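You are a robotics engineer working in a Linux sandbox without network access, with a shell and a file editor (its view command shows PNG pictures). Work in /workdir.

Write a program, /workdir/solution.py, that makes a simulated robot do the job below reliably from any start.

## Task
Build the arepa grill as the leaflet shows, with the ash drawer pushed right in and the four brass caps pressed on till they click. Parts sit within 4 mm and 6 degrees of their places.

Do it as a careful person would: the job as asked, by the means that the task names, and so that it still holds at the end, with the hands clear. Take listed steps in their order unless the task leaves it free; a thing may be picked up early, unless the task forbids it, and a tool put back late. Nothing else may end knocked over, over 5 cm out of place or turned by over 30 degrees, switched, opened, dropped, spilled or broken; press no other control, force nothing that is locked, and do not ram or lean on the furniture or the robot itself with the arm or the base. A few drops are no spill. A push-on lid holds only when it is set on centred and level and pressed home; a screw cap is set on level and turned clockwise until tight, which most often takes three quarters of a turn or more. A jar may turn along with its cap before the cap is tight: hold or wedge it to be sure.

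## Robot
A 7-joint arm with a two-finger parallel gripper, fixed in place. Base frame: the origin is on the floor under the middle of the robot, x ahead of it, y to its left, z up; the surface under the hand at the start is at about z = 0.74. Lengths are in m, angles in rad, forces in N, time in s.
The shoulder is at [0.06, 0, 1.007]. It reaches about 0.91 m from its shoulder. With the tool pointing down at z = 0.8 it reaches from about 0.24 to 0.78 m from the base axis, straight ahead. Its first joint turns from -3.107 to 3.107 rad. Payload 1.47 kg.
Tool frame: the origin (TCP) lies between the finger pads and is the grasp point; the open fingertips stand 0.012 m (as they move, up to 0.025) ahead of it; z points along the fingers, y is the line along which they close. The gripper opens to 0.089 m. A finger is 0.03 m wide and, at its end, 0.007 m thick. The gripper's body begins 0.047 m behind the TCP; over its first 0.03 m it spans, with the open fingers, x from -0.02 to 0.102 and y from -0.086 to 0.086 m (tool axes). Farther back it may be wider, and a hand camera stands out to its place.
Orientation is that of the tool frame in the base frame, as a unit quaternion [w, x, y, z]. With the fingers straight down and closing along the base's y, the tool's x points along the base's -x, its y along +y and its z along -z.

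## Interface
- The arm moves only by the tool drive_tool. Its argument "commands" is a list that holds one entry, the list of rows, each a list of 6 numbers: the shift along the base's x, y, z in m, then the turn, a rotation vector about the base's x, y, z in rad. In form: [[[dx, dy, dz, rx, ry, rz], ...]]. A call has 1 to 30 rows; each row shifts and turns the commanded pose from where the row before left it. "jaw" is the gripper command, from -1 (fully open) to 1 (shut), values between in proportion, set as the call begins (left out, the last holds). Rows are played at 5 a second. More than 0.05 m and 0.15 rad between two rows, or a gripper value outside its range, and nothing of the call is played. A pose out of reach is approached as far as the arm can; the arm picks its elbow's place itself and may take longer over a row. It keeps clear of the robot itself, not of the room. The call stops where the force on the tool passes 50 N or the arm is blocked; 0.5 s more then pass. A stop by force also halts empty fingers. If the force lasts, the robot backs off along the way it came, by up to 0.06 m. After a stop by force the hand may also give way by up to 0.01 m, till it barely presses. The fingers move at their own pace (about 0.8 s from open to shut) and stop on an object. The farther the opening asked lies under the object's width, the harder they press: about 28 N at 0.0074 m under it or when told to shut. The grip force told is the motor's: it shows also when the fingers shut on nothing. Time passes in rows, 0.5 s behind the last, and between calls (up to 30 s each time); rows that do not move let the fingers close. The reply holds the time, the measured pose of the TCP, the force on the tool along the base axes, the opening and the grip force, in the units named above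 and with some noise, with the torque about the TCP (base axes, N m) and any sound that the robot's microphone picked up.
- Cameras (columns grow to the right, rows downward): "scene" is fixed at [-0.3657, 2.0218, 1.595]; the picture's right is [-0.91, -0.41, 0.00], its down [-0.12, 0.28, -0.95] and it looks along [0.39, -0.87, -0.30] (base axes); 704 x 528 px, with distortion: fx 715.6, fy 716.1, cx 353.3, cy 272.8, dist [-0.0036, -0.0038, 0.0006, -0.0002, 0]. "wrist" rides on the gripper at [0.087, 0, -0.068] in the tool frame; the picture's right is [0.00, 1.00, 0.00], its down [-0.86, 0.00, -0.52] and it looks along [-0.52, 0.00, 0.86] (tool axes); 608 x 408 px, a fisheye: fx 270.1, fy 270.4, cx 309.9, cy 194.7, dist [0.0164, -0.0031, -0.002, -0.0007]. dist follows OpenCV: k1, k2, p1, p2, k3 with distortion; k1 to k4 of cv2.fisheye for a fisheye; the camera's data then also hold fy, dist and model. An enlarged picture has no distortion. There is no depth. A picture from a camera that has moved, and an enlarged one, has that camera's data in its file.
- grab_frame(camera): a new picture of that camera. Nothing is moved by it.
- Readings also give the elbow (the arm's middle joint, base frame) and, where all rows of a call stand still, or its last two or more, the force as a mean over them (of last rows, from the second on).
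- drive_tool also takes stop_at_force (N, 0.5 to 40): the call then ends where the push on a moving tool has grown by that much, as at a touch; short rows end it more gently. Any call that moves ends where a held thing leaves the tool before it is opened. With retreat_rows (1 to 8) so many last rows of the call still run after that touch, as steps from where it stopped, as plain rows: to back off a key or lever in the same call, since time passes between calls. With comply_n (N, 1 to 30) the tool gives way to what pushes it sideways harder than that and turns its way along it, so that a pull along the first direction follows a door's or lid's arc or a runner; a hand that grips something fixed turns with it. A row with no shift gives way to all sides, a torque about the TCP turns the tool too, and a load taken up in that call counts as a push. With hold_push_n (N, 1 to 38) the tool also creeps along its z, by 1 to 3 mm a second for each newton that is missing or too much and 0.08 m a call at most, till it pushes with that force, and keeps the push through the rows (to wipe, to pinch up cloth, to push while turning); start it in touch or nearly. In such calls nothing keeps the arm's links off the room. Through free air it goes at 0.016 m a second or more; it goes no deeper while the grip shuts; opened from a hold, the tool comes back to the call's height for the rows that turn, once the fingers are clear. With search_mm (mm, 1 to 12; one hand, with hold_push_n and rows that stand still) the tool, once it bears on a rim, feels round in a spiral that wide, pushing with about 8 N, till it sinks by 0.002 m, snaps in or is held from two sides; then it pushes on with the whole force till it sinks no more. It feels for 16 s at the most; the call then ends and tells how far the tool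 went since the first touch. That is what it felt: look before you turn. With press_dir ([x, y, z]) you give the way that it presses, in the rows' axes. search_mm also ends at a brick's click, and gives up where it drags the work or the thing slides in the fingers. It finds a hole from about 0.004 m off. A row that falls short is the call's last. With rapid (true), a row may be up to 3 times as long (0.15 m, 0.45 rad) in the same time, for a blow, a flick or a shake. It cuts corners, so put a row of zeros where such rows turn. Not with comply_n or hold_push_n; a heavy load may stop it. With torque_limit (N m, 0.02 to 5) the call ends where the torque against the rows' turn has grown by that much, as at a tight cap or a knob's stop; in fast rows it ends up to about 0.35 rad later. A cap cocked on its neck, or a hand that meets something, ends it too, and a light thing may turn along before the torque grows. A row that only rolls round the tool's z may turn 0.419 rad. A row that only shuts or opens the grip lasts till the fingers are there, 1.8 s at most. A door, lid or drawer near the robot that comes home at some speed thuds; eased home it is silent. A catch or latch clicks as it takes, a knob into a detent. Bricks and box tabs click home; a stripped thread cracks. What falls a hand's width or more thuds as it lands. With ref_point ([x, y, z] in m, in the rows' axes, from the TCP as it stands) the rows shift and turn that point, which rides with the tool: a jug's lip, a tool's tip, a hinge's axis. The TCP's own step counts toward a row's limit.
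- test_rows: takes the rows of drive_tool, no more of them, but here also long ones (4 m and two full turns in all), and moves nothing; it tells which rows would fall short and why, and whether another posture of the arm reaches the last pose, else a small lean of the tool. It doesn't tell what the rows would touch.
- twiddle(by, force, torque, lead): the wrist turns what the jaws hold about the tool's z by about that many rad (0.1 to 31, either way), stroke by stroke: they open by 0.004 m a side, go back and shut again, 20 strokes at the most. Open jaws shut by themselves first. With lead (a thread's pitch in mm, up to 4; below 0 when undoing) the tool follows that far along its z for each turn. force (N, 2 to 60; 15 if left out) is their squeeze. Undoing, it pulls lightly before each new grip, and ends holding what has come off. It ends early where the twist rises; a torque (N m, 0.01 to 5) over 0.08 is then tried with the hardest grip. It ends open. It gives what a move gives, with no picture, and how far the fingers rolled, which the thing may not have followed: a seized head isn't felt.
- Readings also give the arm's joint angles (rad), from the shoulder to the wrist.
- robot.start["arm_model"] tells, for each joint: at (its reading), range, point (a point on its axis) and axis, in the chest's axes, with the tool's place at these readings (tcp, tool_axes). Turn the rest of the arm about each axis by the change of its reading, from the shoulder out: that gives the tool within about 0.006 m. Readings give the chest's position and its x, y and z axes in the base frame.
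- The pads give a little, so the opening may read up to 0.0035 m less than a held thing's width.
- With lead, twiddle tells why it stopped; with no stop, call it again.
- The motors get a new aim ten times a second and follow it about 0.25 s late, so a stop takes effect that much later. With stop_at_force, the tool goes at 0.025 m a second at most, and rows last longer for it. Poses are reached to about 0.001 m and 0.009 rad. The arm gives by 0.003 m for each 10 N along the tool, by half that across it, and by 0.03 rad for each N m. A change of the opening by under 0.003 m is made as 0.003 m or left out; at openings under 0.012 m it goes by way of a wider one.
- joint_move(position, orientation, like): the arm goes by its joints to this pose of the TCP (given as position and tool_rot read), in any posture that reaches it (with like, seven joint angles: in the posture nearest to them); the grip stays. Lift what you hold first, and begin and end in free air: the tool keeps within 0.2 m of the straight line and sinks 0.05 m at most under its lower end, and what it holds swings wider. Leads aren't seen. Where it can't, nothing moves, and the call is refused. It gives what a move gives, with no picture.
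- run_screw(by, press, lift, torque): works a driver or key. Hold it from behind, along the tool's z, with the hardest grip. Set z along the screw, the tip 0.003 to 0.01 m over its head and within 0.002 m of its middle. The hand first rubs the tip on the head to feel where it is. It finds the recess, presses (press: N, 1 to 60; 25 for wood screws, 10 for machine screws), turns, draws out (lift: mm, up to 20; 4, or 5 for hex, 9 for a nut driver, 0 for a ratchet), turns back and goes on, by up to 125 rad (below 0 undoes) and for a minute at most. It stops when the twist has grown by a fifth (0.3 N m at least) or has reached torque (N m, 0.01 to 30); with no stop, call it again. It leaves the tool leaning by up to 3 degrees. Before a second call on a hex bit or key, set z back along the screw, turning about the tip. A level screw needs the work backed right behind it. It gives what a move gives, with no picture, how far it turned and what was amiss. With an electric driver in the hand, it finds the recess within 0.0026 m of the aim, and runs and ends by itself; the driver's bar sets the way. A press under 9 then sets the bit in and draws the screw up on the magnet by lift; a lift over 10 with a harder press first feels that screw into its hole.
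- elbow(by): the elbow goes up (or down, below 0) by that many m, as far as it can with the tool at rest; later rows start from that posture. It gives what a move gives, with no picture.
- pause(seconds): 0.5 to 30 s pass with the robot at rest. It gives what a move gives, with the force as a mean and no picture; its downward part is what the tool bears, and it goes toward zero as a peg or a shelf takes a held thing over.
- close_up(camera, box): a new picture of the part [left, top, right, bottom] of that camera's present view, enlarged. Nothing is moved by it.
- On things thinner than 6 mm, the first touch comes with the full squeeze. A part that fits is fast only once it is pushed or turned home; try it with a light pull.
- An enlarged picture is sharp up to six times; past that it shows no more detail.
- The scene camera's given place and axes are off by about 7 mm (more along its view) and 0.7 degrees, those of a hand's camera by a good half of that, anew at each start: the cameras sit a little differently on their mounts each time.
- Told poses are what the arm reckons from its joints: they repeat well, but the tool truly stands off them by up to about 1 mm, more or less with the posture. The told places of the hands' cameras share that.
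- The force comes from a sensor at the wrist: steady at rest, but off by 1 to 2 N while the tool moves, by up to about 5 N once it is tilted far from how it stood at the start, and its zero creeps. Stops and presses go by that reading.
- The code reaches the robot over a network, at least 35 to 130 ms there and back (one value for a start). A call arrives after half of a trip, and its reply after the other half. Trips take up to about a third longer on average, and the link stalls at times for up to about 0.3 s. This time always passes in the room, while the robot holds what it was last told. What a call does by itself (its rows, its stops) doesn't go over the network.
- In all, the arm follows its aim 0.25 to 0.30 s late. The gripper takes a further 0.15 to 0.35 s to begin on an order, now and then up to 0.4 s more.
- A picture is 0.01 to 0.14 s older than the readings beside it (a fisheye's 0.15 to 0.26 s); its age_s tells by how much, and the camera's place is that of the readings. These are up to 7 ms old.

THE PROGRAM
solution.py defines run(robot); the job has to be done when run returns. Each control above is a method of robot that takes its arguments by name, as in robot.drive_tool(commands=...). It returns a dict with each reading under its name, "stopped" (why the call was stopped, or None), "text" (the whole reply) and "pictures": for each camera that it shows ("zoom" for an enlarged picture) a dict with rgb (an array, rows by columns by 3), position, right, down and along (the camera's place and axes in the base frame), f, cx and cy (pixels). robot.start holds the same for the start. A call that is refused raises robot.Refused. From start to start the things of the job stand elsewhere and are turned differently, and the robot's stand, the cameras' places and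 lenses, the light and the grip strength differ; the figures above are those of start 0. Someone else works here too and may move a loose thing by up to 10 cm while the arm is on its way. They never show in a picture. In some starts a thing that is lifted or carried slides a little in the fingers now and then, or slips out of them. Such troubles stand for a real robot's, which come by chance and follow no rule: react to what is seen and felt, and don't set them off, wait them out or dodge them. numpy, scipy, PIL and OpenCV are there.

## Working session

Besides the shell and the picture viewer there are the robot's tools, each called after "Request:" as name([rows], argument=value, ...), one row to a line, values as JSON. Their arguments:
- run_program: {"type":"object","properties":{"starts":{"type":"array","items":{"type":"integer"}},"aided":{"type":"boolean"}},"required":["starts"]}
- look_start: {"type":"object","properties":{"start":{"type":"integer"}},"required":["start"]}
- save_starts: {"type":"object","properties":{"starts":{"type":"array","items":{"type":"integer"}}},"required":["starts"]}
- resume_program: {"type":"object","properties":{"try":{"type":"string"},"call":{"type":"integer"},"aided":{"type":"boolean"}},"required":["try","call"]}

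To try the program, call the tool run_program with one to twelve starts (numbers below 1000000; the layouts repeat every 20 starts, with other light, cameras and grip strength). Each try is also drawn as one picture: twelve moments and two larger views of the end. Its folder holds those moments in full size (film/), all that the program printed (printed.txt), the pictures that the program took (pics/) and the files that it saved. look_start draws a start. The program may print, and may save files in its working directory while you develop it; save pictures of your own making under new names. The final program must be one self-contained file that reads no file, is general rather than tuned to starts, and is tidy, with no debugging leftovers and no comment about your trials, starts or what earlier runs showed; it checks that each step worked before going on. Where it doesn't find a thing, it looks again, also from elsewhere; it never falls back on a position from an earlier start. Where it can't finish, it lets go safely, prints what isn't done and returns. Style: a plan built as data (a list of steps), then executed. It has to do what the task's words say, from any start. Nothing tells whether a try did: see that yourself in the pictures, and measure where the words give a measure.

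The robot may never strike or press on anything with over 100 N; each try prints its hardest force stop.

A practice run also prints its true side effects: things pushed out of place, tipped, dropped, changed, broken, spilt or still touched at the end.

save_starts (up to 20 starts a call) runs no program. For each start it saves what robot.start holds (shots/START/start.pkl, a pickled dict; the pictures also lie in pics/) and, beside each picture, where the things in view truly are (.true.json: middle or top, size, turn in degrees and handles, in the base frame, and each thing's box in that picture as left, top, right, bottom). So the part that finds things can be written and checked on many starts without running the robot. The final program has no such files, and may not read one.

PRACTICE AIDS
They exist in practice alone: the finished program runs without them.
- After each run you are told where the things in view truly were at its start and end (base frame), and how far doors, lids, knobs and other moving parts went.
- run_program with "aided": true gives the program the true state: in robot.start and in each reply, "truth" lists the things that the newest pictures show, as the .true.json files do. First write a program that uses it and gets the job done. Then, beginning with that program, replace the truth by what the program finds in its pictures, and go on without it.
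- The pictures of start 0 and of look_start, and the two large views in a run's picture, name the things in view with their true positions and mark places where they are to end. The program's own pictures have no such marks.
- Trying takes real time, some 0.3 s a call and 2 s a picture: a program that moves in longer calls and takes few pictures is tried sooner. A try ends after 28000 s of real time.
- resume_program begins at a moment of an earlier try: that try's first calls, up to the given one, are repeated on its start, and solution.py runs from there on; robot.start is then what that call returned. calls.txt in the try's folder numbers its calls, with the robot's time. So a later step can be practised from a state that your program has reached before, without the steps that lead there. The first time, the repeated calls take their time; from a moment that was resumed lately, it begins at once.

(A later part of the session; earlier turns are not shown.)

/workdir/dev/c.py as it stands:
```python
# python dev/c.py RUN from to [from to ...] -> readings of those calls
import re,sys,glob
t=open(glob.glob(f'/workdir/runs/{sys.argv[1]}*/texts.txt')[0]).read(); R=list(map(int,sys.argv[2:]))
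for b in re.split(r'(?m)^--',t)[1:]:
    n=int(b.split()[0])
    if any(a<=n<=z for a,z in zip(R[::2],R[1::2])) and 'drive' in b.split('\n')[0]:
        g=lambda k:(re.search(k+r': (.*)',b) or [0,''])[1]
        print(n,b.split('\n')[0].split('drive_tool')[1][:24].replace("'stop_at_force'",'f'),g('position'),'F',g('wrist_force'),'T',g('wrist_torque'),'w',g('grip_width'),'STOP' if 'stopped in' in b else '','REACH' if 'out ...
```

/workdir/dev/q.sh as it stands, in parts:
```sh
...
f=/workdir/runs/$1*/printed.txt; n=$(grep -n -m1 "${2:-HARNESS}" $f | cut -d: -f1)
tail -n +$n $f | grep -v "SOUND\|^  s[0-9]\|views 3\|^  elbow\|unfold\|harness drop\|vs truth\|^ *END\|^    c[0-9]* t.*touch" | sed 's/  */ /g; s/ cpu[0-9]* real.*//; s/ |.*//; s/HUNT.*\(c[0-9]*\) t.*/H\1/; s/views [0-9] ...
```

Request:
resume_program(try="026_start168", call=393)

```text
start 168: the program ran to its end; ended at 1023 s after 85 calls; force stops 0; side effects: none; picture: runs/027_start168/film.png
truly, at the start (base frame, m): grill base middle [0.49, -0.055, 0.757], turned -175.0 degrees; grooved corner post middle [0.385, 0.24, 0.813], turned -90.0 degrees; grooved corner post middle [0.385, 0.186, 0.813], turned -90.0 degrees; grooved corner post middle [0.385, 0.132, 0.813], turned -90.0 degrees; grooved corner post middle [0.385, 0.078, 0.813], turned -90.0 degrees; notched side panel middle [0.639, 0.165, 0.797], turned -90.0 degrees; ledged end panel middle [0.534, 0.165, 0.797], turned -90.0 degrees; notched side panel middle [0.589, 0.165, 0.797], turned -90.0 degrees; ledged end panel middle [0.481, 0.165, 0.797], turned -90.0 degrees; ash drawer middle [0.693, -0.515, 0.749], turned -57.0 degrees; charcoal grate middle [0.575, -0.264, 0.762], turned 18.0 degrees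; grill bar middle [0.349, -0.518, 0.765], turned 0.0 degrees; grill bar middle [0.377, -0.518, 0.765], turned 0.0 degrees; grill bar middle [0.403, -0.518, 0.765], turned 0.0 degrees; grill bar middle [0.431, -0.518, 0.765], turned 0.0 degrees; grill bar middle [0.459, -0.518, 0.765], turned 0.0 degrees
truly, at the end (base frame, m): grill base middle [0.562, -0.133, 0.757], turned -82.0 degrees; grooved corner post middle [0.507, -0.246, 0.815], turned -82.0 degrees; grooved corner post middle [0.478, -0.039, 0.815], turned -82.0 degrees; grooved corner post middle [0.645, -0.228, 0.815], turned -82.0 degrees; grooved corner post middle [0.617, -0.019, 0.815], turned 8.0 degrees; notched side panel middle [0.689, 0.002, 0.757], turned -87.0 degrees; ledged end panel middle [0.534, 0.165, 0.797], turned -90.0 degrees; notched side panel middle [0.493, -0.142, 0.821], turned -82.0 degrees; ledged end panel middle [0.481, 0.165, 0.797], turned -90.0 degrees; ash drawer middle [0.693, -0.515, 0.749], turned -57.0 degrees; charcoal grate middle [0.611, -0.371, 0.762], turned 18.0 degrees; grill bar middle [0.349, -0.518, 0.765], turned 0.0 degrees; grill bar middle [0.377, -0.518, 0.765], turned 0.0 degrees; grill bar middle [0.403, -0.518, 0.765], turned 0.0 degrees; grill bar middle [0.431, -0.518, 0.765], turned 0.0 degrees; grill bar middle [0.459, -0.518, 0.765], turned 0.0 degrees
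                                                                                                                                                                                                                                                                                                                                                                                                                                                                                                                                                                                                                                                                                                                                                                                                                                                                                                                                                                                                                                                                                                                                                                                                                                                                                                                                                                                                                                                                                                                                                                                                                                                                                                                                                                                                                                                                                                                                                                                                                                                                                                                                                                                                                                                                                                                                                                                                                                                                                                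                                                                END c478 t1023 cpu55 real390 rss450
```

```bash
cd /workdir && grep -v "SOUND\|views 3\|^  elbow\|unfold" runs/027_start168/printed.txt | sed 's/  */ /g; s/ cpu[0-9]* real.*//; s/ |.*//' | cut -c1-170; python dev/c.py 027_start168 410 420; sed -n '/== side panel 1/,/== side panel 2/p' runs/026_start168/printed.txt | grep "^  s[0-9]\|let go\|take\|  c" | cut -c1-150
```

```text
 HUNT side panel c395 t819 from [761 271 831]
 views 6: 0.86 [646 257 27] t92
== side panel 2 of 2 c408 t849
 shove side panel c408 caution 1.00
 c412 t879 at [643.9 265.1 794.6] F[0.3 0.9 1.4] w0.0 touch 
 HUNT side panel c414 t886 from [533 373 766]
 views 6: 0.89 [616 313 18] t90
 take side panel [574.3 291.4 758.2] cost 7.1 lean 10 w 19 stretch 0.617 roll 5
 s1 c430 side panel sup 0.73/256 d[0.3 0.4 -0.6][0.0 -0.0 0.1]
 s2 c438 side panel (held) sup 0.79/188 d[-0.0 -0.1 0.0][-0.0 -0.0 -0.0]
 swing: tilt 18 tool lean 10 w18.9
 c439 t943 at [589.0 130.8 1021.5] F[0.2 0.6 0.1] w0.0 stopped in row 10: the held thing left the tool; the commanded pose is now the measured one {'heard': 'thud'} 
 new keys {'heard': 'thud'}
side panel 2 of 2: the arm was stopped on its way
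 HUNT side panel c440 t944 from [577 121 955]
 views 6: 0.88 [628 220 29] t86
== side panel 2 of 2 c453 t972
 take side panel [584.7 202.4 765.1] cost 7.1 lean 10 w 19 stretch 0.570 roll -5
 s3 c456 side panel sup 0.79/256 d[0.4 -0.2 -0.0][0.0 -0.0 0.0]
 s4 c464 side panel (held) sup 0.81/183 d[0.0 0.0 -0.0][0.0 -0.0 0.0]
 swing: tilt 21 tool lean 9 w18.9
 s5 c466 side panel (held) sup 0.85/197 d[-0.5 0.1 0.0][-0.2 0.3 0.0]
 s6 c466 base sup 0.64>0.64/783 d[-0.3 -0.0 -0.0][0.0 0.0 -0.0]
 c472 t1016 at [495.3 -142.0 888.4] F[-0.7 0.7 -2.2] w18.9 touch 
 let go at [0.4 -70.0 33.6] F[-0.7 0.7 -2.2] w18.9
 s7 c478 side panel sup 0.79/212 d[-0.1 0.2 0.0][0.2 0.1 -0.0]
 END c478 t1023
410  {'jaw': 1.0} [0.6264, 0.2828, 0.8527] F [0.3, 0.3, 0.5] T [-0.01, 0.06, -0.03] w 0.0  
411  {f: 8} [0.643, 0.265, 0.7993] F [0.2, 0.6, 0.2] T [-0.07, 0.03, -0.04] w 0.0  
412  {f: 4} [0.6439, 0.2651, 0.7946] F [0.3, 0.9, 1.4] T [-0.05, 0.05, -0.04] w 0.0 STOP 
413  {'hold_push_n': 18, 'pr [0.5306, 0.3808, 0.7685] F [-0.2, 0.0, 9.0] T [0.03, 0.1, -0.01] w 0.0  
414  {} [0.5133, 0.394, 0.8156] F [0.2, 0.2, 0.3] T [-0.01, 0.03, -0.03] w 0.0  
415  {} [0.5139, 0.3943, 0.9336] F [-0.1, 0.3, 0.5] T [-0.01, 0.0, -0.01] w 0.0  
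416  {'jaw': -1.0} [0.4203, 0.407, 0.9798] F [0.1, 0.2, 0.1] T [-0.03, 0.01, -0.02] w 0.0888  
418  {'jaw': -1.0} [0.3993, 0.2681, 0.9791] F [0.1, 0.5, 0.2] T [-0.07, 0.02, -0.03] w 0.0888  
420  {'jaw': -1.0} [0.5408, 0.2535, 0.9803] F [0.1, 0.3, 0.1] T [-0.04, 0.02, -0.02] w 0.0888  
  take side panel [637.4 165.0 749.8] cost 2.0 lean 15 w 19 stretch 0.465 roll 18
  s1 c327 side panel sup 0.81/240 d[0.1 -1.2 0.4][2.8 -0.0 0.0]
  s2 c335 side panel (held) sup 0.50>0.50>0.79/224 d[-2.1 -0.2 2.1][-0.5 5.3 2.0]
  s3 c335 base sup 0.79/508 d[-0.0 -0.0 -0.0][0.0 0.0 -0.0]
  let go at [0.3 72.7 34.4] F[-0.5 1.2 5.1] w19.2
  s4 c343 side panel sup 0.83/222 d[0.1 0.3 0.1][0.2 -0.1 0.1]
```

```bash
cd /workdir; grep -B7 -A3 "arm was stopped" runs/024_start170/printed.txt | sed 's/  */ /g; s/ cpu[0-9]* real.*//' | cut -c1-250; grep -B5 -A8 "fingers met" runs/024_start169/printed.txt | sed 's/  */ /g; s/ cpu[0-9]* real.*//' | cut -c1-170; grep -B4 "did not close" runs/024_start165/printed.txt | sed 's/  */ /g; s/ cpu[0-9]* real.*//' | cut -c1-170; sed -n '/def caps/,/def top_and/p' src/35_bench.py
```

```text
 c56 t115 at [369.5 -170.5 767.1] F[0.6 -0.1 0.5] w27.5 touch 
 let go at [-52.1 -326.2 -1.2] F[0.6 -0.1 0.5] w27.5
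 s16 c61 cap sup 0.89/81 d[-0.9 0.2 0.0][0.0 0.0 -0.1]
 shift cap tilt 0 to [390 -470 740] tilt 0 drop 0 lean 0>0 cpu21
 take cap [394.0 -57.1 740.3] cost 0.0 lean 0 w 28 stretch 0.263 roll -5
 s17 c64 cap sup 0.92/156 d[1.9 -0.7 0.8][0.0 0.0 0.0]
 c69 t144 at [473.4 -473.0 808.2] F[0.3 0.1 -0.2] w0.0 stopped in row 30: the held thing left the tool; the commanded pose is now the measured one 
base: the arm was stopped on its way
 HUNT cap c70 t146 from [473 -473 789]
 views 3: 0.83 [516 -510 9] t0 | 0.80 [516 -509 9] t180 | 0.52 [514 -508 11] t64
 views 6: 0.57 [515 -510 8] t180 | 0.48 [516 -510 10] t0 | 0.30 [514 -508 13] t50
--
 s18 c85 base sup 0.71>0.71/743 d[0.1 0.1 0.0][0.0 0.0 -0.0]
 s19 c86 grate sup 0.79/426 d[-0.1 0.3 0.0][0.0 0.0 -0.0]
 s20 c87 cap sup 1.00/62 d[0.1 0.4 0.0][0.0 0.0 -0.0]
 shift cap tilt 0 to [390 -470 740] tilt 0 drop 0 lean 0>0 cpu45
 take cap [492.9 -122.3 740.3] cost 0.0 lean 0 w 28 stretch 0.374 roll -13
 s21 c90 cap sup 0.92/184 d[2.2 -0.4 0.9][0.0 0.0 0.1]
 c97 t211 at [575.8 -437.3 807.5] F[0.8 -0.1 -0.3] w0.0 stopped in row 20: the held thing left the tool; the commanded pose is now the measured one 
base: the arm was stopped on its way
 HUNT cap c98 t212 from [576 -437 788]
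 views 3: 0.67 [540 -438 9] t0 | 0.45 [543 -439 9] t180 | 0.41 [544 -435 14] t90
 views 6: 0.58 [539 -438 9] t0 | 0.48 [539 -439 9] t180 | 0.35 [550 -439 14] t90
 push short -1.1 F[-4.5 0.0 26.4] snap
== cap 2 of 4 c445 t894
 take cap [415.0 -312.5 739.8] cost 0.0 lean 0 w 28 stretch 0.397 roll -11
 s97 c448 cap sup 0.48>0.86/173 d[-8.2 -3.2 0.7][0.0 0.0 1.5]
 c451 t906 at [406.4 -316.0 772.8] F[-0.3 -0.2 1.9] w48.4 touch 
cap 2 of 4: the fingers met something
 HUNT cap c452 t908 from [407 -316 749]
 views 3: 0.85 [407 -315 9] t0 | 0.70 [407 -315 9] t180 | 0.46 [409 -316 14] t90
 views 6: 0.97 [406 -315 9] t0 | 0.73 [406 -315 4] t180 | 0.37 [404 -320 14] t90
== cap 2 of 4 c465 t937
 take cap [406.2 -315.3 740.3] cost 0.0 lean 0 w 28 stretch 0.392 roll -42
 s98 c468 cap sup 0.84/198 d[1.1 -0.2 0.8][0.0 0.0 0.1]
 s99 c476 cap (held) sup 0.77/75 d[0.7 0.2 1.7][-0.0 -0.1 0.1]
 s100 c476 base sup 0.72/852 d[0.1 -0.2 0.0][0.0 0.0 -0.0]
 s44 c156 cap sup 0.93/47 d[-0.3 -0.0 0.0][0.0 0.0 0.2]
 s45 c158 cap sup 0.82/78 d[-0.0 -0.2 0.0][0.0 0.0 0.1]
 drag 0 8 from [557.8 -80.3] -81 to [572.6 -80.3] -81
 s46 c161 base sup 0.84/618 d[0.3 0.3 0.0][0.0 0.0 0.0]
base: the fingers did not close on the part
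    def caps(self, others):
        """The poses of the brass caps that lie about clear of the other things, the surest first."""
        taken = grown(np.any([footprint(*other) for other in others], axis=0), 5 * MM)
        brass = (tint(self.colours, 1, 2) > 0.45) & (np.abs(tint(self.colours, 0, 1) - 0.1) < 0.4)
        inside = disc(12 * MM)
        ring = disc(27 * MM) - np.pad(disc(20 * MM), 3)
        score = (cv2.filter2D((brass & self.seen & ~taken).astype(np.float32), -1, inside / inside.sum())
                 - cv2.filter2D((self.covered & ~taken).astype(np.float32), -1, ring / ring.sum()))
        score = ndimage.gaussian_filter(score, 1)
        peaks = np.argwhere((score == ndimage.maximum_filter(score, 11)) & (score > 0.25))
        return [shift(*GRID[i, j], self.height) for i, j in peaks[np.argsort(-score[tuple(peaks.T)])]
                if np.linalg.norm(GRID[i, j] - SHOULDER[:2]) < 0.85]
```

```bash
cd /workdir && ls && cat mk.sh && wc -l src/*.py
```

```text
__pycache__
data
dev
mk.sh
mont.py
pics
runs
shots
show.py
solution.py
src
start0
#!/bin/sh
# ./mk.sh -> dev build with logging; ./mk.sh final -> clean build
cd /workdir; if [ "$1" = final ]; then cat src/*.py > solution.py; else cat src/*.py dev/spy.py $1 > solution.py; fi; python -m py_compile solution.py
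   177 src/10_geom.py
   141 src/20_models.py
   222 src/30_vision.py
   151 src/35_bench.py
   232 src/37_search.py
   203 src/40_arm.py
   524 src/45_scene.py
   736 src/50_job.py
  2386 total
```

```bash
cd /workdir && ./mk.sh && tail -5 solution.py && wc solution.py
```

```text
_wrap(Builder,'unfold',lambda s:print(f"  unfold c{_S['calls']}"))
PLAN=[_titled(s) for s in PLAN]
_run0=run
def run(robot):
    _run0(_Robot(robot)); print(" "*2600+f"END c{_S['calls']} t{_S['clock']:.0f} cpu{_time.process_time():.0f} real{_time.time()-_T0:.0f} rss{__import__('resource').getrusage(0).ru_maxrss>>10}")
  2511  15808 132715 solution.py
```

Request:
run_program(starts=[172,173,174,175,176,177,178,179,180,181,182,183])

```text
start 172: the program ran to its end; ended at 977 s after 502 calls; force stops 0; side effects: none; picture: runs/028_start172/film.png
truly, at the start (base frame, m): grill base middle [0.531, -0.077, 0.757], turned -135.0 degrees; grooved corner post middle [0.385, 0.29, 0.813], turned -90.0 degrees; grooved corner post middle [0.385, 0.236, 0.813], turned -90.0 degrees; grooved corner post middle [0.385, 0.182, 0.813], turned -90.0 degrees; grooved corner post middle [0.385, 0.128, 0.813], turned -90.0 degrees; notched side panel middle [0.639, 0.215, 0.797], turned -90.0 degrees; ledged end panel middle [0.534, 0.215, 0.797], turned -90.0 degrees; notched side panel middle [0.589, 0.215, 0.797], turned -90.0 degrees; ledged end panel middle [0.481, 0.215, 0.797], turned -90.0 degrees; ash drawer middle [0.674, -0.531, 0.749], turned 55.0 degrees; charcoal grate middle [0.565, -0.315, 0.762], turned 0.0 degrees; grill bar middle [0.349, -0.468, 0.765], turned 0.0 degrees; grill bar middle [0.377, -0.468, 0.765], turned 0.0 degrees; grill bar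 middle [0.403, -0.468, 0.765], turned 0.0 degrees; grill bar middle [0.431, -0.468, 0.765], turned 0.0 degrees; grill bar middle [0.459, -0.468, 0.765], turned 0.0 degrees
truly, at the end (base frame, m): grill base middle [0.572, -0.085, 0.757], turned -74.0 degrees; grooved corner post middle [0.534, -0.205, 0.815], turned -74.0 degrees; grooved corner post middle [0.476, -0.003, 0.815], turned -74.0 degrees; grooved corner post middle [0.669, -0.166, 0.816], turned -74.0 degrees; grooved corner post middle [0.611, 0.036, 0.816], turned -74.0 degrees; notched side panel middle [0.504, -0.103, 0.821], turned 106.0 degrees; ledged end panel middle [0.602, -0.186, 0.821], turned -164.0 degrees; notched side panel middle [0.64, -0.064, 0.821], turned 106.0 degrees; ledged end panel middle [0.544, 0.017, 0.821], turned -164.0 degrees; ash drawer middle [0.556, -0.089, 0.761], turned -74.0 degrees; charcoal grate middle [0.573, -0.084, 0.828], turned 106.0 degrees; grill bar middle [0.551, -0.012, 0.863], turned 106.0 degrees; grill bar middle [0.561, -0.041, 0.863], turned 106.0 degrees; grill bar middle [0.569, -0.07, 0.863], turned 106.0 degrees; grill bar middle [0.577, -0.098, 0.863], turned 106.0 degrees; grill bar middle [0.586, -0.127, 0.863], turned 106.0 degrees
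                                                                                                                                                                                                                                                                                                                                                                                                                                                                                                                                                                                                                                                                                                                                                                                                                                                                                                                                                                                                                                                                                                                                                                                                                                                                                                                                                                                                                                                                                                                                                                                                                                                                                                                                                                                                                                                                                                                                                                                                                                                                                                                                                                                                                                                                                                                                                                                                                                                                                                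                                                                END c502 t976 cpu67 real1179 rss479

start 173: the program ran to its end; ended at 1287 s after 619 calls; force stops 0; side effects: none; picture: runs/028_start173/film.png
truly, at the start (base frame, m): grill base middle [0.66, -0.035, 0.757], turned 167.0 degrees; grooved corner post middle [0.535, 0.34, 0.813], turned -90.0 degrees; grooved corner post middle [0.535, 0.286, 0.813], turned -90.0 degrees; grooved corner post middle [0.535, 0.232, 0.813], turned -90.0 degrees; grooved corner post middle [0.535, 0.178, 0.813], turned -90.0 degrees; notched side panel middle [0.789, 0.265, 0.797], turned -90.0 degrees; ledged end panel middle [0.684, 0.265, 0.797], turned -90.0 degrees; notched side panel middle [0.739, 0.265, 0.797], turned -90.0 degrees; ledged end panel middle [0.631, 0.265, 0.797], turned -90.0 degrees; ash drawer middle [0.777, -0.49, 0.749], turned 123.0 degrees; charcoal grate middle [0.727, -0.242, 0.762], turned -1.0 degrees; grill bar middle [0.499, -0.418, 0.765], turned 0.0 degrees; grill bar middle [0.527, -0.418, 0.765], turned 0.0 degrees; grill bar middle [0.553, -0.418, 0.765], turned 0.0 degrees; grill bar middle [0.581, -0.418, 0.765], turned 0.0 degrees; grill bar middle [0.609, -0.418, 0.765], turned 0.0 degrees
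truly, at the end (base frame, m): grill base middle [0.581, -0.028, 0.757], turned -74.0 degrees; grooved corner post middle [0.543, -0.148, 0.815], turned -164.0 degrees; grooved corner post middle [0.485, 0.054, 0.815], turned -74.0 degrees; grooved corner post middle [0.678, -0.109, 0.816], turned -74.0 degrees; grooved corner post middle [0.621, 0.093, 0.816], turned -74.0 degrees; notched side panel middle [0.514, -0.048, 0.821], turned -74.0 degrees; ledged end panel middle [0.611, -0.129, 0.821], turned -164.0 degrees; notched side panel middle [0.65, -0.009, 0.821], turned 106.0 degrees; ledged end panel middle [0.553, 0.074, 0.821], turned -164.0 degrees; ash drawer middle [0.566, -0.033, 0.761], turned -74.0 degrees; charcoal grate middle [0.583, -0.028, 0.828], turned 106.0 degrees; grill bar middle [0.562, 0.044, 0.863], turned 106.0 degrees; grill bar middle [0.57, 0.015, 0.863], turned 106.0 degrees; grill bar middle [0.578, -0.013, 0.863], turned 106.0 degrees; grill bar middle [0.586, -0.042, 0.863], turned 106.0 degrees; grill bar middle [0.595, -0.071, 0.863], turned 106.0 degrees
                                                                                                                                                                                                                                                                                                                                                                                                                                                                                                                                                                                                                                                                                                                                                                                                                                                                                                                                                                                                                                                                                                                                                                                                                                                                                                                                   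                                                                                                                                                                                                                                                                                                                                                                                                                                                                                                                                                                                                                                                                                                                                                                                                                                                                                                                                                                                                                                                                                                                                                                                                                           END c619 t1287 cpu122 real1464 rss506

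start 174: the program ran to its end; ended at 970 s after 505 calls; force stops 0; side effects: none; picture: runs/028_start174/film.png
truly, at the start (base frame, m): grill base middle [0.53, -0.059, 0.757], turned -89.0 degrees; grooved corner post middle [0.385, 0.29, 0.813], turned -90.0 degrees; grooved corner post middle [0.385, 0.236, 0.813], turned -90.0 degrees; grooved corner post middle [0.385, 0.182, 0.813], turned -90.0 degrees; grooved corner post middle [0.385, 0.128, 0.813], turned -90.0 degrees; notched side panel middle [0.639, 0.215, 0.797], turned -90.0 degrees; ledged end panel middle [0.534, 0.215, 0.797], turned -90.0 degrees; notched side panel middle [0.589, 0.215, 0.797], turned -90.0 degrees; ledged end panel middle [0.481, 0.215, 0.797], turned -90.0 degrees; ash drawer middle [0.757, -0.491, 0.749], turned -21.0 degrees; charcoal grate middle [0.571, -0.301, 0.762], turned 7.0 degrees; grill bar middle [0.349, -0.468, 0.765], turned 0.0 degrees; grill bar middle [0.377, -0.468, 0.765], turned 0.0 degrees; grill bar middle [0.403, -0.468, 0.765], turned 0.0 degrees; grill bar middle [0.431, -0.468, 0.765], turned 0.0 degrees; grill bar middle [0.459, -0.468, 0.765], turned 0.0 degrees
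truly, at the end (base frame, m): grill base middle [0.564, -0.064, 0.757], turned -77.0 degrees; grooved corner post middle [0.519, -0.183, 0.816], turned -77.0 degrees; grooved corner post middle [0.472, 0.022, 0.815], turned -77.0 degrees; grooved corner post middle [0.657, -0.151, 0.816], turned -77.0 degrees; grooved corner post middle [0.609, 0.054, 0.816], turned -77.0 degrees; notched side panel middle [0.495, -0.08, 0.821], turned 103.0 degrees; ledged end panel middle [0.589, -0.167, 0.821], turned -167.0 degrees; notched side panel middle [0.633, -0.049, 0.821], turned 103.0 degrees; ledged end panel middle [0.541, 0.039, 0.821], turned -167.0 degrees; ash drawer middle [0.548, -0.068, 0.761], turned -77.0 degrees; charcoal grate middle [0.566, -0.064, 0.828], turned 103.0 degrees; grill bar middle [0.548, 0.009, 0.863], turned 103.0 degrees; grill bar middle [0.555, -0.02, 0.863], turned 103.0 degrees; grill bar middle [0.562, -0.05, 0.863], turned 103.0 degrees; grill bar middle [0.568, -0.079, 0.863], turned 103.0 degrees; grill bar middle [0.575, -0.108, 0.863], turned 103.0 degrees
                                                                                                                                                                                                                                                                                                                                                                                                                                                                                                                                                                                                                                                                                                                                                                                                                                                                                                                                                                                                                                                                                                                                                                                                                                                                                                                                    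                                                                                                                                                                                                                                                                                                                                                                                                                                                                                                                                                                                                                                                                                                                                                                                                                                                                                                                                                                                                                                                                                                                                                                                                                            END c505 t970 cpu64 real1171 rss472

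start 175: the program ran to its end; ended at 1199 s after 603 calls; force stops 0; side effects: none; picture: runs/028_start175/film.png
truly, at the start (base frame, m): grill base middle [0.688, 0.083, 0.757], turned -167.0 degrees; grooved corner post middle [0.535, 0.44, 0.813], turned -90.0 degrees; grooved corner post middle [0.535, 0.386, 0.813], turned -90.0 degrees; grooved corner post middle [0.535, 0.332, 0.813], turned -90.0 degrees; grooved corner post middle [0.535, 0.278, 0.813], turned -90.0 degrees; notched side panel middle [0.789, 0.365, 0.797], turned -90.0 degrees; ledged end panel middle [0.684, 0.365, 0.797], turned -90.0 degrees; notched side panel middle [0.739, 0.365, 0.797], turned -90.0 degrees; ledged end panel middle [0.631, 0.365, 0.797], turned -90.0 degrees; ash drawer middle [0.808, -0.439, 0.749], turned 167.0 degrees; charcoal grate middle [0.735, -0.137, 0.762], turned 14.0 degrees; grill bar middle [0.499, -0.318, 0.765], turned 0.0 degrees; grill bar middle [0.527, -0.318, 0.765], turned 0.0 degrees; grill bar middle [0.553, -0.318, 0.765], turned 0.0 degrees; grill bar middle [0.581, -0.318, 0.765], turned 0.0 degrees; grill bar middle [0.609, -0.318, 0.765], turned 0.0 degrees
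truly, at the end (base frame, m): grill base middle [0.576, 0.078, 0.757], turned -103.0 degrees; grooved corner post middle [0.484, -0.008, 0.815], turned -103.0 degrees; grooved corner post middle [0.532, 0.196, 0.815], turned -103.0 degrees; grooved corner post middle [0.62, -0.041, 0.815], turned -103.0 degrees; grooved corner post middle [0.669, 0.164, 0.816], turned -103.0 degrees; notched side panel middle [0.507, 0.094, 0.821], turned 77.0 degrees; ledged end panel middle [0.552, -0.025, 0.821], turned 167.0 degrees; notched side panel middle [0.644, 0.061, 0.821], turned -103.0 degrees; ledged end panel middle [0.601, 0.18, 0.821], turned 167.0 degrees; ash drawer middle [0.56, 0.081, 0.761], turned -103.0 degrees; charcoal grate middle [0.577, 0.077, 0.828], turned 77.0 degrees; grill bar middle [0.594, 0.15, 0.863], turned 76.0 degrees; grill bar middle [0.588, 0.121, 0.863], turned -104.0 degrees; grill bar middle [0.581, 0.092, 0.863], turned 77.0 degrees; grill bar middle [0.574, 0.062, 0.863], turned 77.0 degrees; grill bar middle [0.567, 0.033, 0.863], turned 77.0 degrees
                                                                                                                                                                                                                                                                                                                                                                                                                                                                                                                                                                                                                                                                                                                                                                                                                                                                                                                                                                                                                                                                                                                                                                                                                                                                                                                                              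                                                                                                                                                                                                                                                                                                                                                                                                                                                                                                                                                                                                                                                                                                                                                                                                                                                                                                                                                                                                                                                                                                                                                                                                                END c603 t1199 cpu106 real1377 rss476

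start 176: the program ran to its end; ended at 1016 s after 509 calls; force stops 0; side effects: none; picture: runs/028_start176/film.png
truly, at the start (base frame, m): grill base middle [0.519, 0.028, 0.757], turned 5.0 degrees; grooved corner post middle [0.385, 0.34, 0.813], turned -90.0 degrees; grooved corner post middle [0.385, 0.286, 0.813], turned -90.0 degrees; grooved corner post middle [0.385, 0.232, 0.813], turned -90.0 degrees; grooved corner post middle [0.385, 0.178, 0.813], turned -90.0 degrees; notched side panel middle [0.639, 0.265, 0.797], turned -90.0 degrees; ledged end panel middle [0.534, 0.265, 0.797], turned -90.0 degrees; notched side panel middle [0.589, 0.265, 0.797], turned -90.0 degrees; ledged end panel middle [0.481, 0.265, 0.797], turned -90.0 degrees; ash drawer middle [0.712, -0.455, 0.749], turned 82.0 degrees; charcoal grate middle [0.572, -0.181, 0.762], turned 22.0 degrees; grill bar middle [0.349, -0.418, 0.765], turned 0.0 degrees; grill bar middle [0.377, -0.418, 0.765], turned 0.0 degrees; grill bar middle [0.403, -0.418, 0.765], turned 0.0 degrees; grill bar middle [0.431, -0.418, 0.765], turned 0.0 degrees; grill bar middle [0.459, -0.418, 0.765], turned 0.0 degrees
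truly, at the end (base frame, m): grill base middle [0.464, -0.025, 0.757], turned -54.0 degrees; grooved corner post middle [0.469, -0.151, 0.815], turned 126.0 degrees; grooved corner post middle [0.346, 0.019, 0.815], turned -55.0 degrees; grooved corner post middle [0.583, -0.069, 0.815], turned -54.0 degrees; grooved corner post middle [0.46, 0.102, 0.816], turned -54.0 degrees; notched side panel middle [0.408, -0.067, 0.821], turned 126.0 degrees; ledged end panel middle [0.526, -0.11, 0.821], turned -144.0 degrees; notched side panel middle [0.522, 0.017, 0.821], turned 126.0 degrees; ledged end panel middle [0.404, 0.061, 0.821], turned -144.0 degrees; ash drawer middle [0.451, -0.034, 0.761], turned -54.0 degrees; charcoal grate middle [0.466, -0.025, 0.828], turned 126.0 degrees; grill bar middle [0.422, 0.036, 0.863], turned 126.0 degrees; grill bar middle [0.439, 0.012, 0.863], turned 126.0 degrees; grill bar middle [0.456, -0.012, 0.863], turned 126.0 degrees; grill bar middle [0.474, -0.037, 0.863], turned 126.0 degrees; grill bar middle [0.491, -0.061, 0.863], turned 126.0 degrees
                                                                                                                                                                                                                                                                                                                                                                                                                                                                                                                                                                                                                                                                                                                                                                                                                                                                                                                                                                                                                                                                                                                                                                                                                                                                                                                                     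                                                                                                                                                                                                                                                                                                                                                                                                                                                                                                                                                                                                                                                                                                                                                                                                                                                                                                                                                                                                                                                                                                                                                                                                                          END c509 t1015 cpu66 real1192 rss463

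start 177: the program ran to its end; ended at 1075 s after 534 calls; force stops 0; side effects: none; picture: runs/028_start177/film.png
truly, at the start (base frame, m): grill base middle [0.591, 0.014, 0.757], turned -19.0 degrees; grooved corner post middle [0.435, 0.34, 0.813], turned -90.0 degrees; grooved corner post middle [0.435, 0.286, 0.813], turned -90.0 degrees; grooved corner post middle [0.435, 0.232, 0.813], turned -90.0 degrees; grooved corner post middle [0.435, 0.178, 0.813], turned -90.0 degrees; notched side panel middle [0.689, 0.265, 0.797], turned -90.0 degrees; ledged end panel middle [0.584, 0.265, 0.797], turned -90.0 degrees; notched side panel middle [0.639, 0.265, 0.797], turned -90.0 degrees; ledged end panel middle [0.531, 0.265, 0.797], turned -90.0 degrees; ash drawer middle [0.69, -0.388, 0.749], turned -80.0 degrees; charcoal grate middle [0.635, -0.193, 0.762], turned 1.0 degrees; grill bar middle [0.399, -0.418, 0.765], turned 0.0 degrees; grill bar middle [0.427, -0.418, 0.765], turned 0.0 degrees; grill bar middle [0.453, -0.418, 0.765], turned 0.0 degrees; grill bar middle [0.481, -0.418, 0.765], turned 0.0 degrees; grill bar middle [0.509, -0.418, 0.765], turned 0.0 degrees
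truly, at the end (base frame, m): grill base middle [0.573, -0.005, 0.757], turned -23.0 degrees; grooved corner post middle [0.643, -0.11, 0.815], turned -113.0 degrees; grooved corner post middle [0.45, -0.029, 0.815], turned -113.0 degrees; grooved corner post middle [0.697, 0.019, 0.815], turned -113.0 degrees; grooved corner post middle [0.504, 0.101, 0.815], turned -113.0 degrees; notched side panel middle [0.547, -0.07, 0.821], turned 157.0 degrees; ledged end panel middle [0.671, -0.046, 0.821], turned -113.0 degrees; notched side panel middle [0.601, 0.06, 0.821], turned 157.0 degrees; ledged end panel middle [0.476, 0.036, 0.821], turned -113.0 degrees; ash drawer middle [0.568, -0.02, 0.761], turned -23.0 degrees; charcoal grate middle [0.574, -0.005, 0.828], turned 157.0 degrees; grill bar middle [0.505, 0.024, 0.863], turned 157.0 degrees; grill bar middle [0.533, 0.012, 0.863], turned 157.0 degrees; grill bar middle [0.56, 0.001, 0.863], turned 157.0 degrees; grill bar middle [0.588, -0.01, 0.863], turned 157.0 degrees; grill bar middle [0.615, -0.022, 0.863], turned 157.0 degrees
                                                                                                                                                                                                                                                                                                                                                                                                                                                                                                                                                                                                                                                                                                                                                                                                                                                                                                                                                                                                                                                                                                                                                                                                                                                                                                                                       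                                                                                                                                                                                                                                                                                                                                                                                                                                                                                                                                                                                                                                                                                                                                                                                                                                                                                                                                                                                                                                                                                                                                                                                                                        END c534 t1075 cpu72 real1229 rss466

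start 178: the program ran to its end; ended at 1102 s after 575 calls; force stops 0; side effects: none; picture: runs/028_start178/film.png
truly, at the start (base frame, m): grill base middle [0.704, -0.039, 0.757], turned 106.0 degrees; grooved corner post middle [0.535, 0.34, 0.813], turned -90.0 degrees; grooved corner post middle [0.535, 0.286, 0.813], turned -90.0 degrees; grooved corner post middle [0.535, 0.232, 0.813], turned -90.0 degrees; grooved corner post middle [0.535, 0.178, 0.813], turned -90.0 degrees; notched side panel middle [0.789, 0.265, 0.797], turned -90.0 degrees; ledged end panel middle [0.684, 0.265, 0.797], turned -90.0 degrees; notched side panel middle [0.739, 0.265, 0.797], turned -90.0 degrees; ledged end panel middle [0.631, 0.265, 0.797], turned -90.0 degrees; ash drawer middle [0.808, -0.428, 0.749], turned -97.0 degrees; charcoal grate middle [0.699, -0.258, 0.762], turned -1.0 degrees; grill bar middle [0.499, -0.418, 0.765], turned 0.0 degrees; grill bar middle [0.527, -0.418, 0.765], turned 0.0 degrees; grill bar middle [0.553, -0.418, 0.765], turned 0.0 degrees; grill bar middle [0.581, -0.418, 0.765], turned 0.0 degrees; grill bar middle [0.609, -0.418, 0.765], turned 0.0 degrees
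truly, at the end (base frame, m): grill base middle [0.585, -0.031, 0.757], turned -76.0 degrees; grooved corner post middle [0.542, -0.15, 0.815], turned -76.0 degrees; grooved corner post middle [0.492, 0.055, 0.815], turned -76.0 degrees; grooved corner post middle [0.678, -0.116, 0.816], turned -76.0 degrees; grooved corner post middle [0.629, 0.088, 0.815], turned -76.0 degrees; notched side panel middle [0.517, -0.048, 0.821], turned -76.0 degrees; ledged end panel middle [0.611, -0.133, 0.821], turned -166.0 degrees; notched side panel middle [0.654, -0.014, 0.821], turned 104.0 degrees; ledged end panel middle [0.561, 0.072, 0.821], turned -167.0 degrees; ash drawer middle [0.57, -0.035, 0.761], turned -76.0 degrees; charcoal grate middle [0.587, -0.031, 0.828], turned 104.0 degrees; grill bar middle [0.569, 0.041, 0.863], turned 104.0 degrees; grill bar middle [0.576, 0.013, 0.863], turned 104.0 degrees; grill bar middle [0.583, -0.016, 0.863], turned 104.0 degrees; grill bar middle [0.59, -0.046, 0.863], turned 103.0 degrees; grill bar middle [0.597, -0.075, 0.863], turned 103.0 degrees
                                                                                                                                                                                                                                                                                                                                                                                                                                                                                                                                                                                                                                                                                                                                                                                                                                                                                                                                                                                                                                                                                                                                                                                                                                                                                                                                     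                                                                                                                                                                                                                                                                                                                                                                                                                                                                                                                                                                                                                                                                                                                                                                                                                                                                                                                                                                                                                                                                                                                                                                                                                          END c575 t1102 cpu79 real1281 rss480

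start 179: the program ran to its end; ended at 948 s after 485 calls; force stops 0; side effects: none; picture: runs/028_start179/film.png
truly, at the start (base frame, m): grill base middle [0.492, 0.022, 0.757], turned -71.0 degrees; grooved corner post middle [0.435, 0.39, 0.813], turned -90.0 degrees; grooved corner post middle [0.435, 0.336, 0.813], turned -90.0 degrees; grooved corner post middle [0.435, 0.282, 0.813], turned -90.0 degrees; grooved corner post middle [0.435, 0.228, 0.813], turned -90.0 degrees; notched side panel middle [0.689, 0.315, 0.797], turned -90.0 degrees; ledged end panel middle [0.584, 0.315, 0.797], turned -90.0 degrees; notched side panel middle [0.639, 0.315, 0.797], turned -90.0 degrees; ledged end panel middle [0.531, 0.315, 0.797], turned -90.0 degrees; ash drawer middle [0.773, -0.402, 0.749], turned 79.0 degrees; charcoal grate middle [0.605, -0.201, 0.762], turned 0.0 degrees; grill bar middle [0.399, -0.368, 0.765], turned 0.0 degrees; grill bar middle [0.427, -0.368, 0.765], turned 0.0 degrees; grill bar middle [0.453, -0.368, 0.765], turned 0.0 degrees; grill bar middle [0.481, -0.368, 0.765], turned 0.0 degrees; grill bar middle [0.509, -0.368, 0.765], turned 0.0 degrees
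truly, at the end (base frame, m): grill base middle [0.571, 0.03, 0.757], turned -110.0 degrees; grooved corner post middle [0.47, -0.044, 0.815], turned 160.0 degrees; grooved corner post middle [0.541, 0.153, 0.815], turned -110.0 degrees; grooved corner post middle [0.602, -0.092, 0.816], turned -110.0 degrees; grooved corner post middle [0.673, 0.106, 0.815], turned -110.0 degrees; notched side panel middle [0.506, 0.055, 0.821], turned -110.0 degrees; ledged end panel middle [0.537, -0.068, 0.821], turned 160.0 degrees; notched side panel middle [0.638, 0.007, 0.821], turned -110.0 degrees; ledged end panel middle [0.608, 0.129, 0.821], turned 160.0 degrees; ash drawer middle [0.556, 0.035, 0.761], turned -110.0 degrees; charcoal grate middle [0.572, 0.03, 0.828], turned 70.0 degrees; grill bar middle [0.598, 0.101, 0.863], turned 70.0 degrees; grill bar middle [0.587, 0.073, 0.863], turned 70.0 degrees; grill bar middle [0.578, 0.045, 0.863], turned 70.0 degrees; grill bar middle [0.568, 0.016, 0.863], turned 70.0 degrees; grill bar middle [0.557, -0.011, 0.863], turned 70.0 degrees
                                                                                                                                                                                                                                                                                                                                                                                                                                                                                                                                                                                                                                                                                                                                                                                                                                                                                                                                                                                                                                                                                                                                                                                                                                                                                                                                             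                                                                                                                                                                                                                                                                                                                                                                                                                                                                                                                                                                                                                                                                                                                                                                                                                                                                                                                                                                                                                                                                                                                                                                                                                   END c485 t948 cpu65 real1139 rss445

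start 180: the program ran to its end; ended at 904 s after 445 calls; force stops 0; side effects: none; picture: runs/028_start180/film.png
truly, at the start (base frame, m): grill base middle [0.522, 0.043, 0.757], turned -161.0 degrees; grooved corner post middle [0.435, 0.39, 0.813], turned -90.0 degrees; grooved corner post middle [0.435, 0.336, 0.813], turned -90.0 degrees; grooved corner post middle [0.435, 0.282, 0.813], turned -90.0 degrees; grooved corner post middle [0.435, 0.228, 0.813], turned -90.0 degrees; notched side panel middle [0.689, 0.315, 0.797], turned -90.0 degrees; ledged end panel middle [0.584, 0.315, 0.797], turned -90.0 degrees; notched side panel middle [0.639, 0.315, 0.797], turned -90.0 degrees; ledged end panel middle [0.531, 0.315, 0.797], turned -90.0 degrees; ash drawer middle [0.724, -0.5, 0.749], turned 17.0 degrees; charcoal grate middle [0.643, -0.213, 0.762], turned 1.0 degrees; grill bar middle [0.399, -0.368, 0.765], turned 0.0 degrees; grill bar middle [0.427, -0.368, 0.765], turned 0.0 degrees; grill bar middle [0.453, -0.368, 0.765], turned 0.0 degrees; grill bar middle [0.481, -0.368, 0.765], turned 0.0 degrees; grill bar middle [0.509, -0.368, 0.765], turned 0.0 degrees
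truly, at the end (base frame, m): grill base middle [0.551, 0.025, 0.757], turned -114.0 degrees; grooved corner post middle [0.445, -0.044, 0.815], turned 156.0 degrees; grooved corner post middle [0.529, 0.149, 0.815], turned -114.0 degrees; grooved corner post middle [0.573, -0.1, 0.815], turned -114.0 degrees; grooved corner post middle [0.658, 0.093, 0.816], turned -114.0 degrees; notched side panel middle [0.487, 0.053, 0.821], turned -113.0 degrees; ledged end panel middle [0.51, -0.072, 0.821], turned 156.0 degrees; notched side panel middle [0.615, -0.004, 0.821], turned -114.0 degrees; ledged end panel middle [0.594, 0.121, 0.821], turned 156.0 degrees; ash drawer middle [0.536, 0.031, 0.761], turned -114.0 degrees; charcoal grate middle [0.552, 0.024, 0.828], turned 66.0 degrees; grill bar middle [0.581, 0.093, 0.863], turned 66.0 degrees; grill bar middle [0.57, 0.065, 0.863], turned 66.0 degrees; grill bar middle [0.558, 0.038, 0.863], turned 67.0 degrees; grill bar middle [0.547, 0.011, 0.863], turned 66.0 degrees; grill bar middle [0.534, -0.017, 0.863], turned 67.0 degrees
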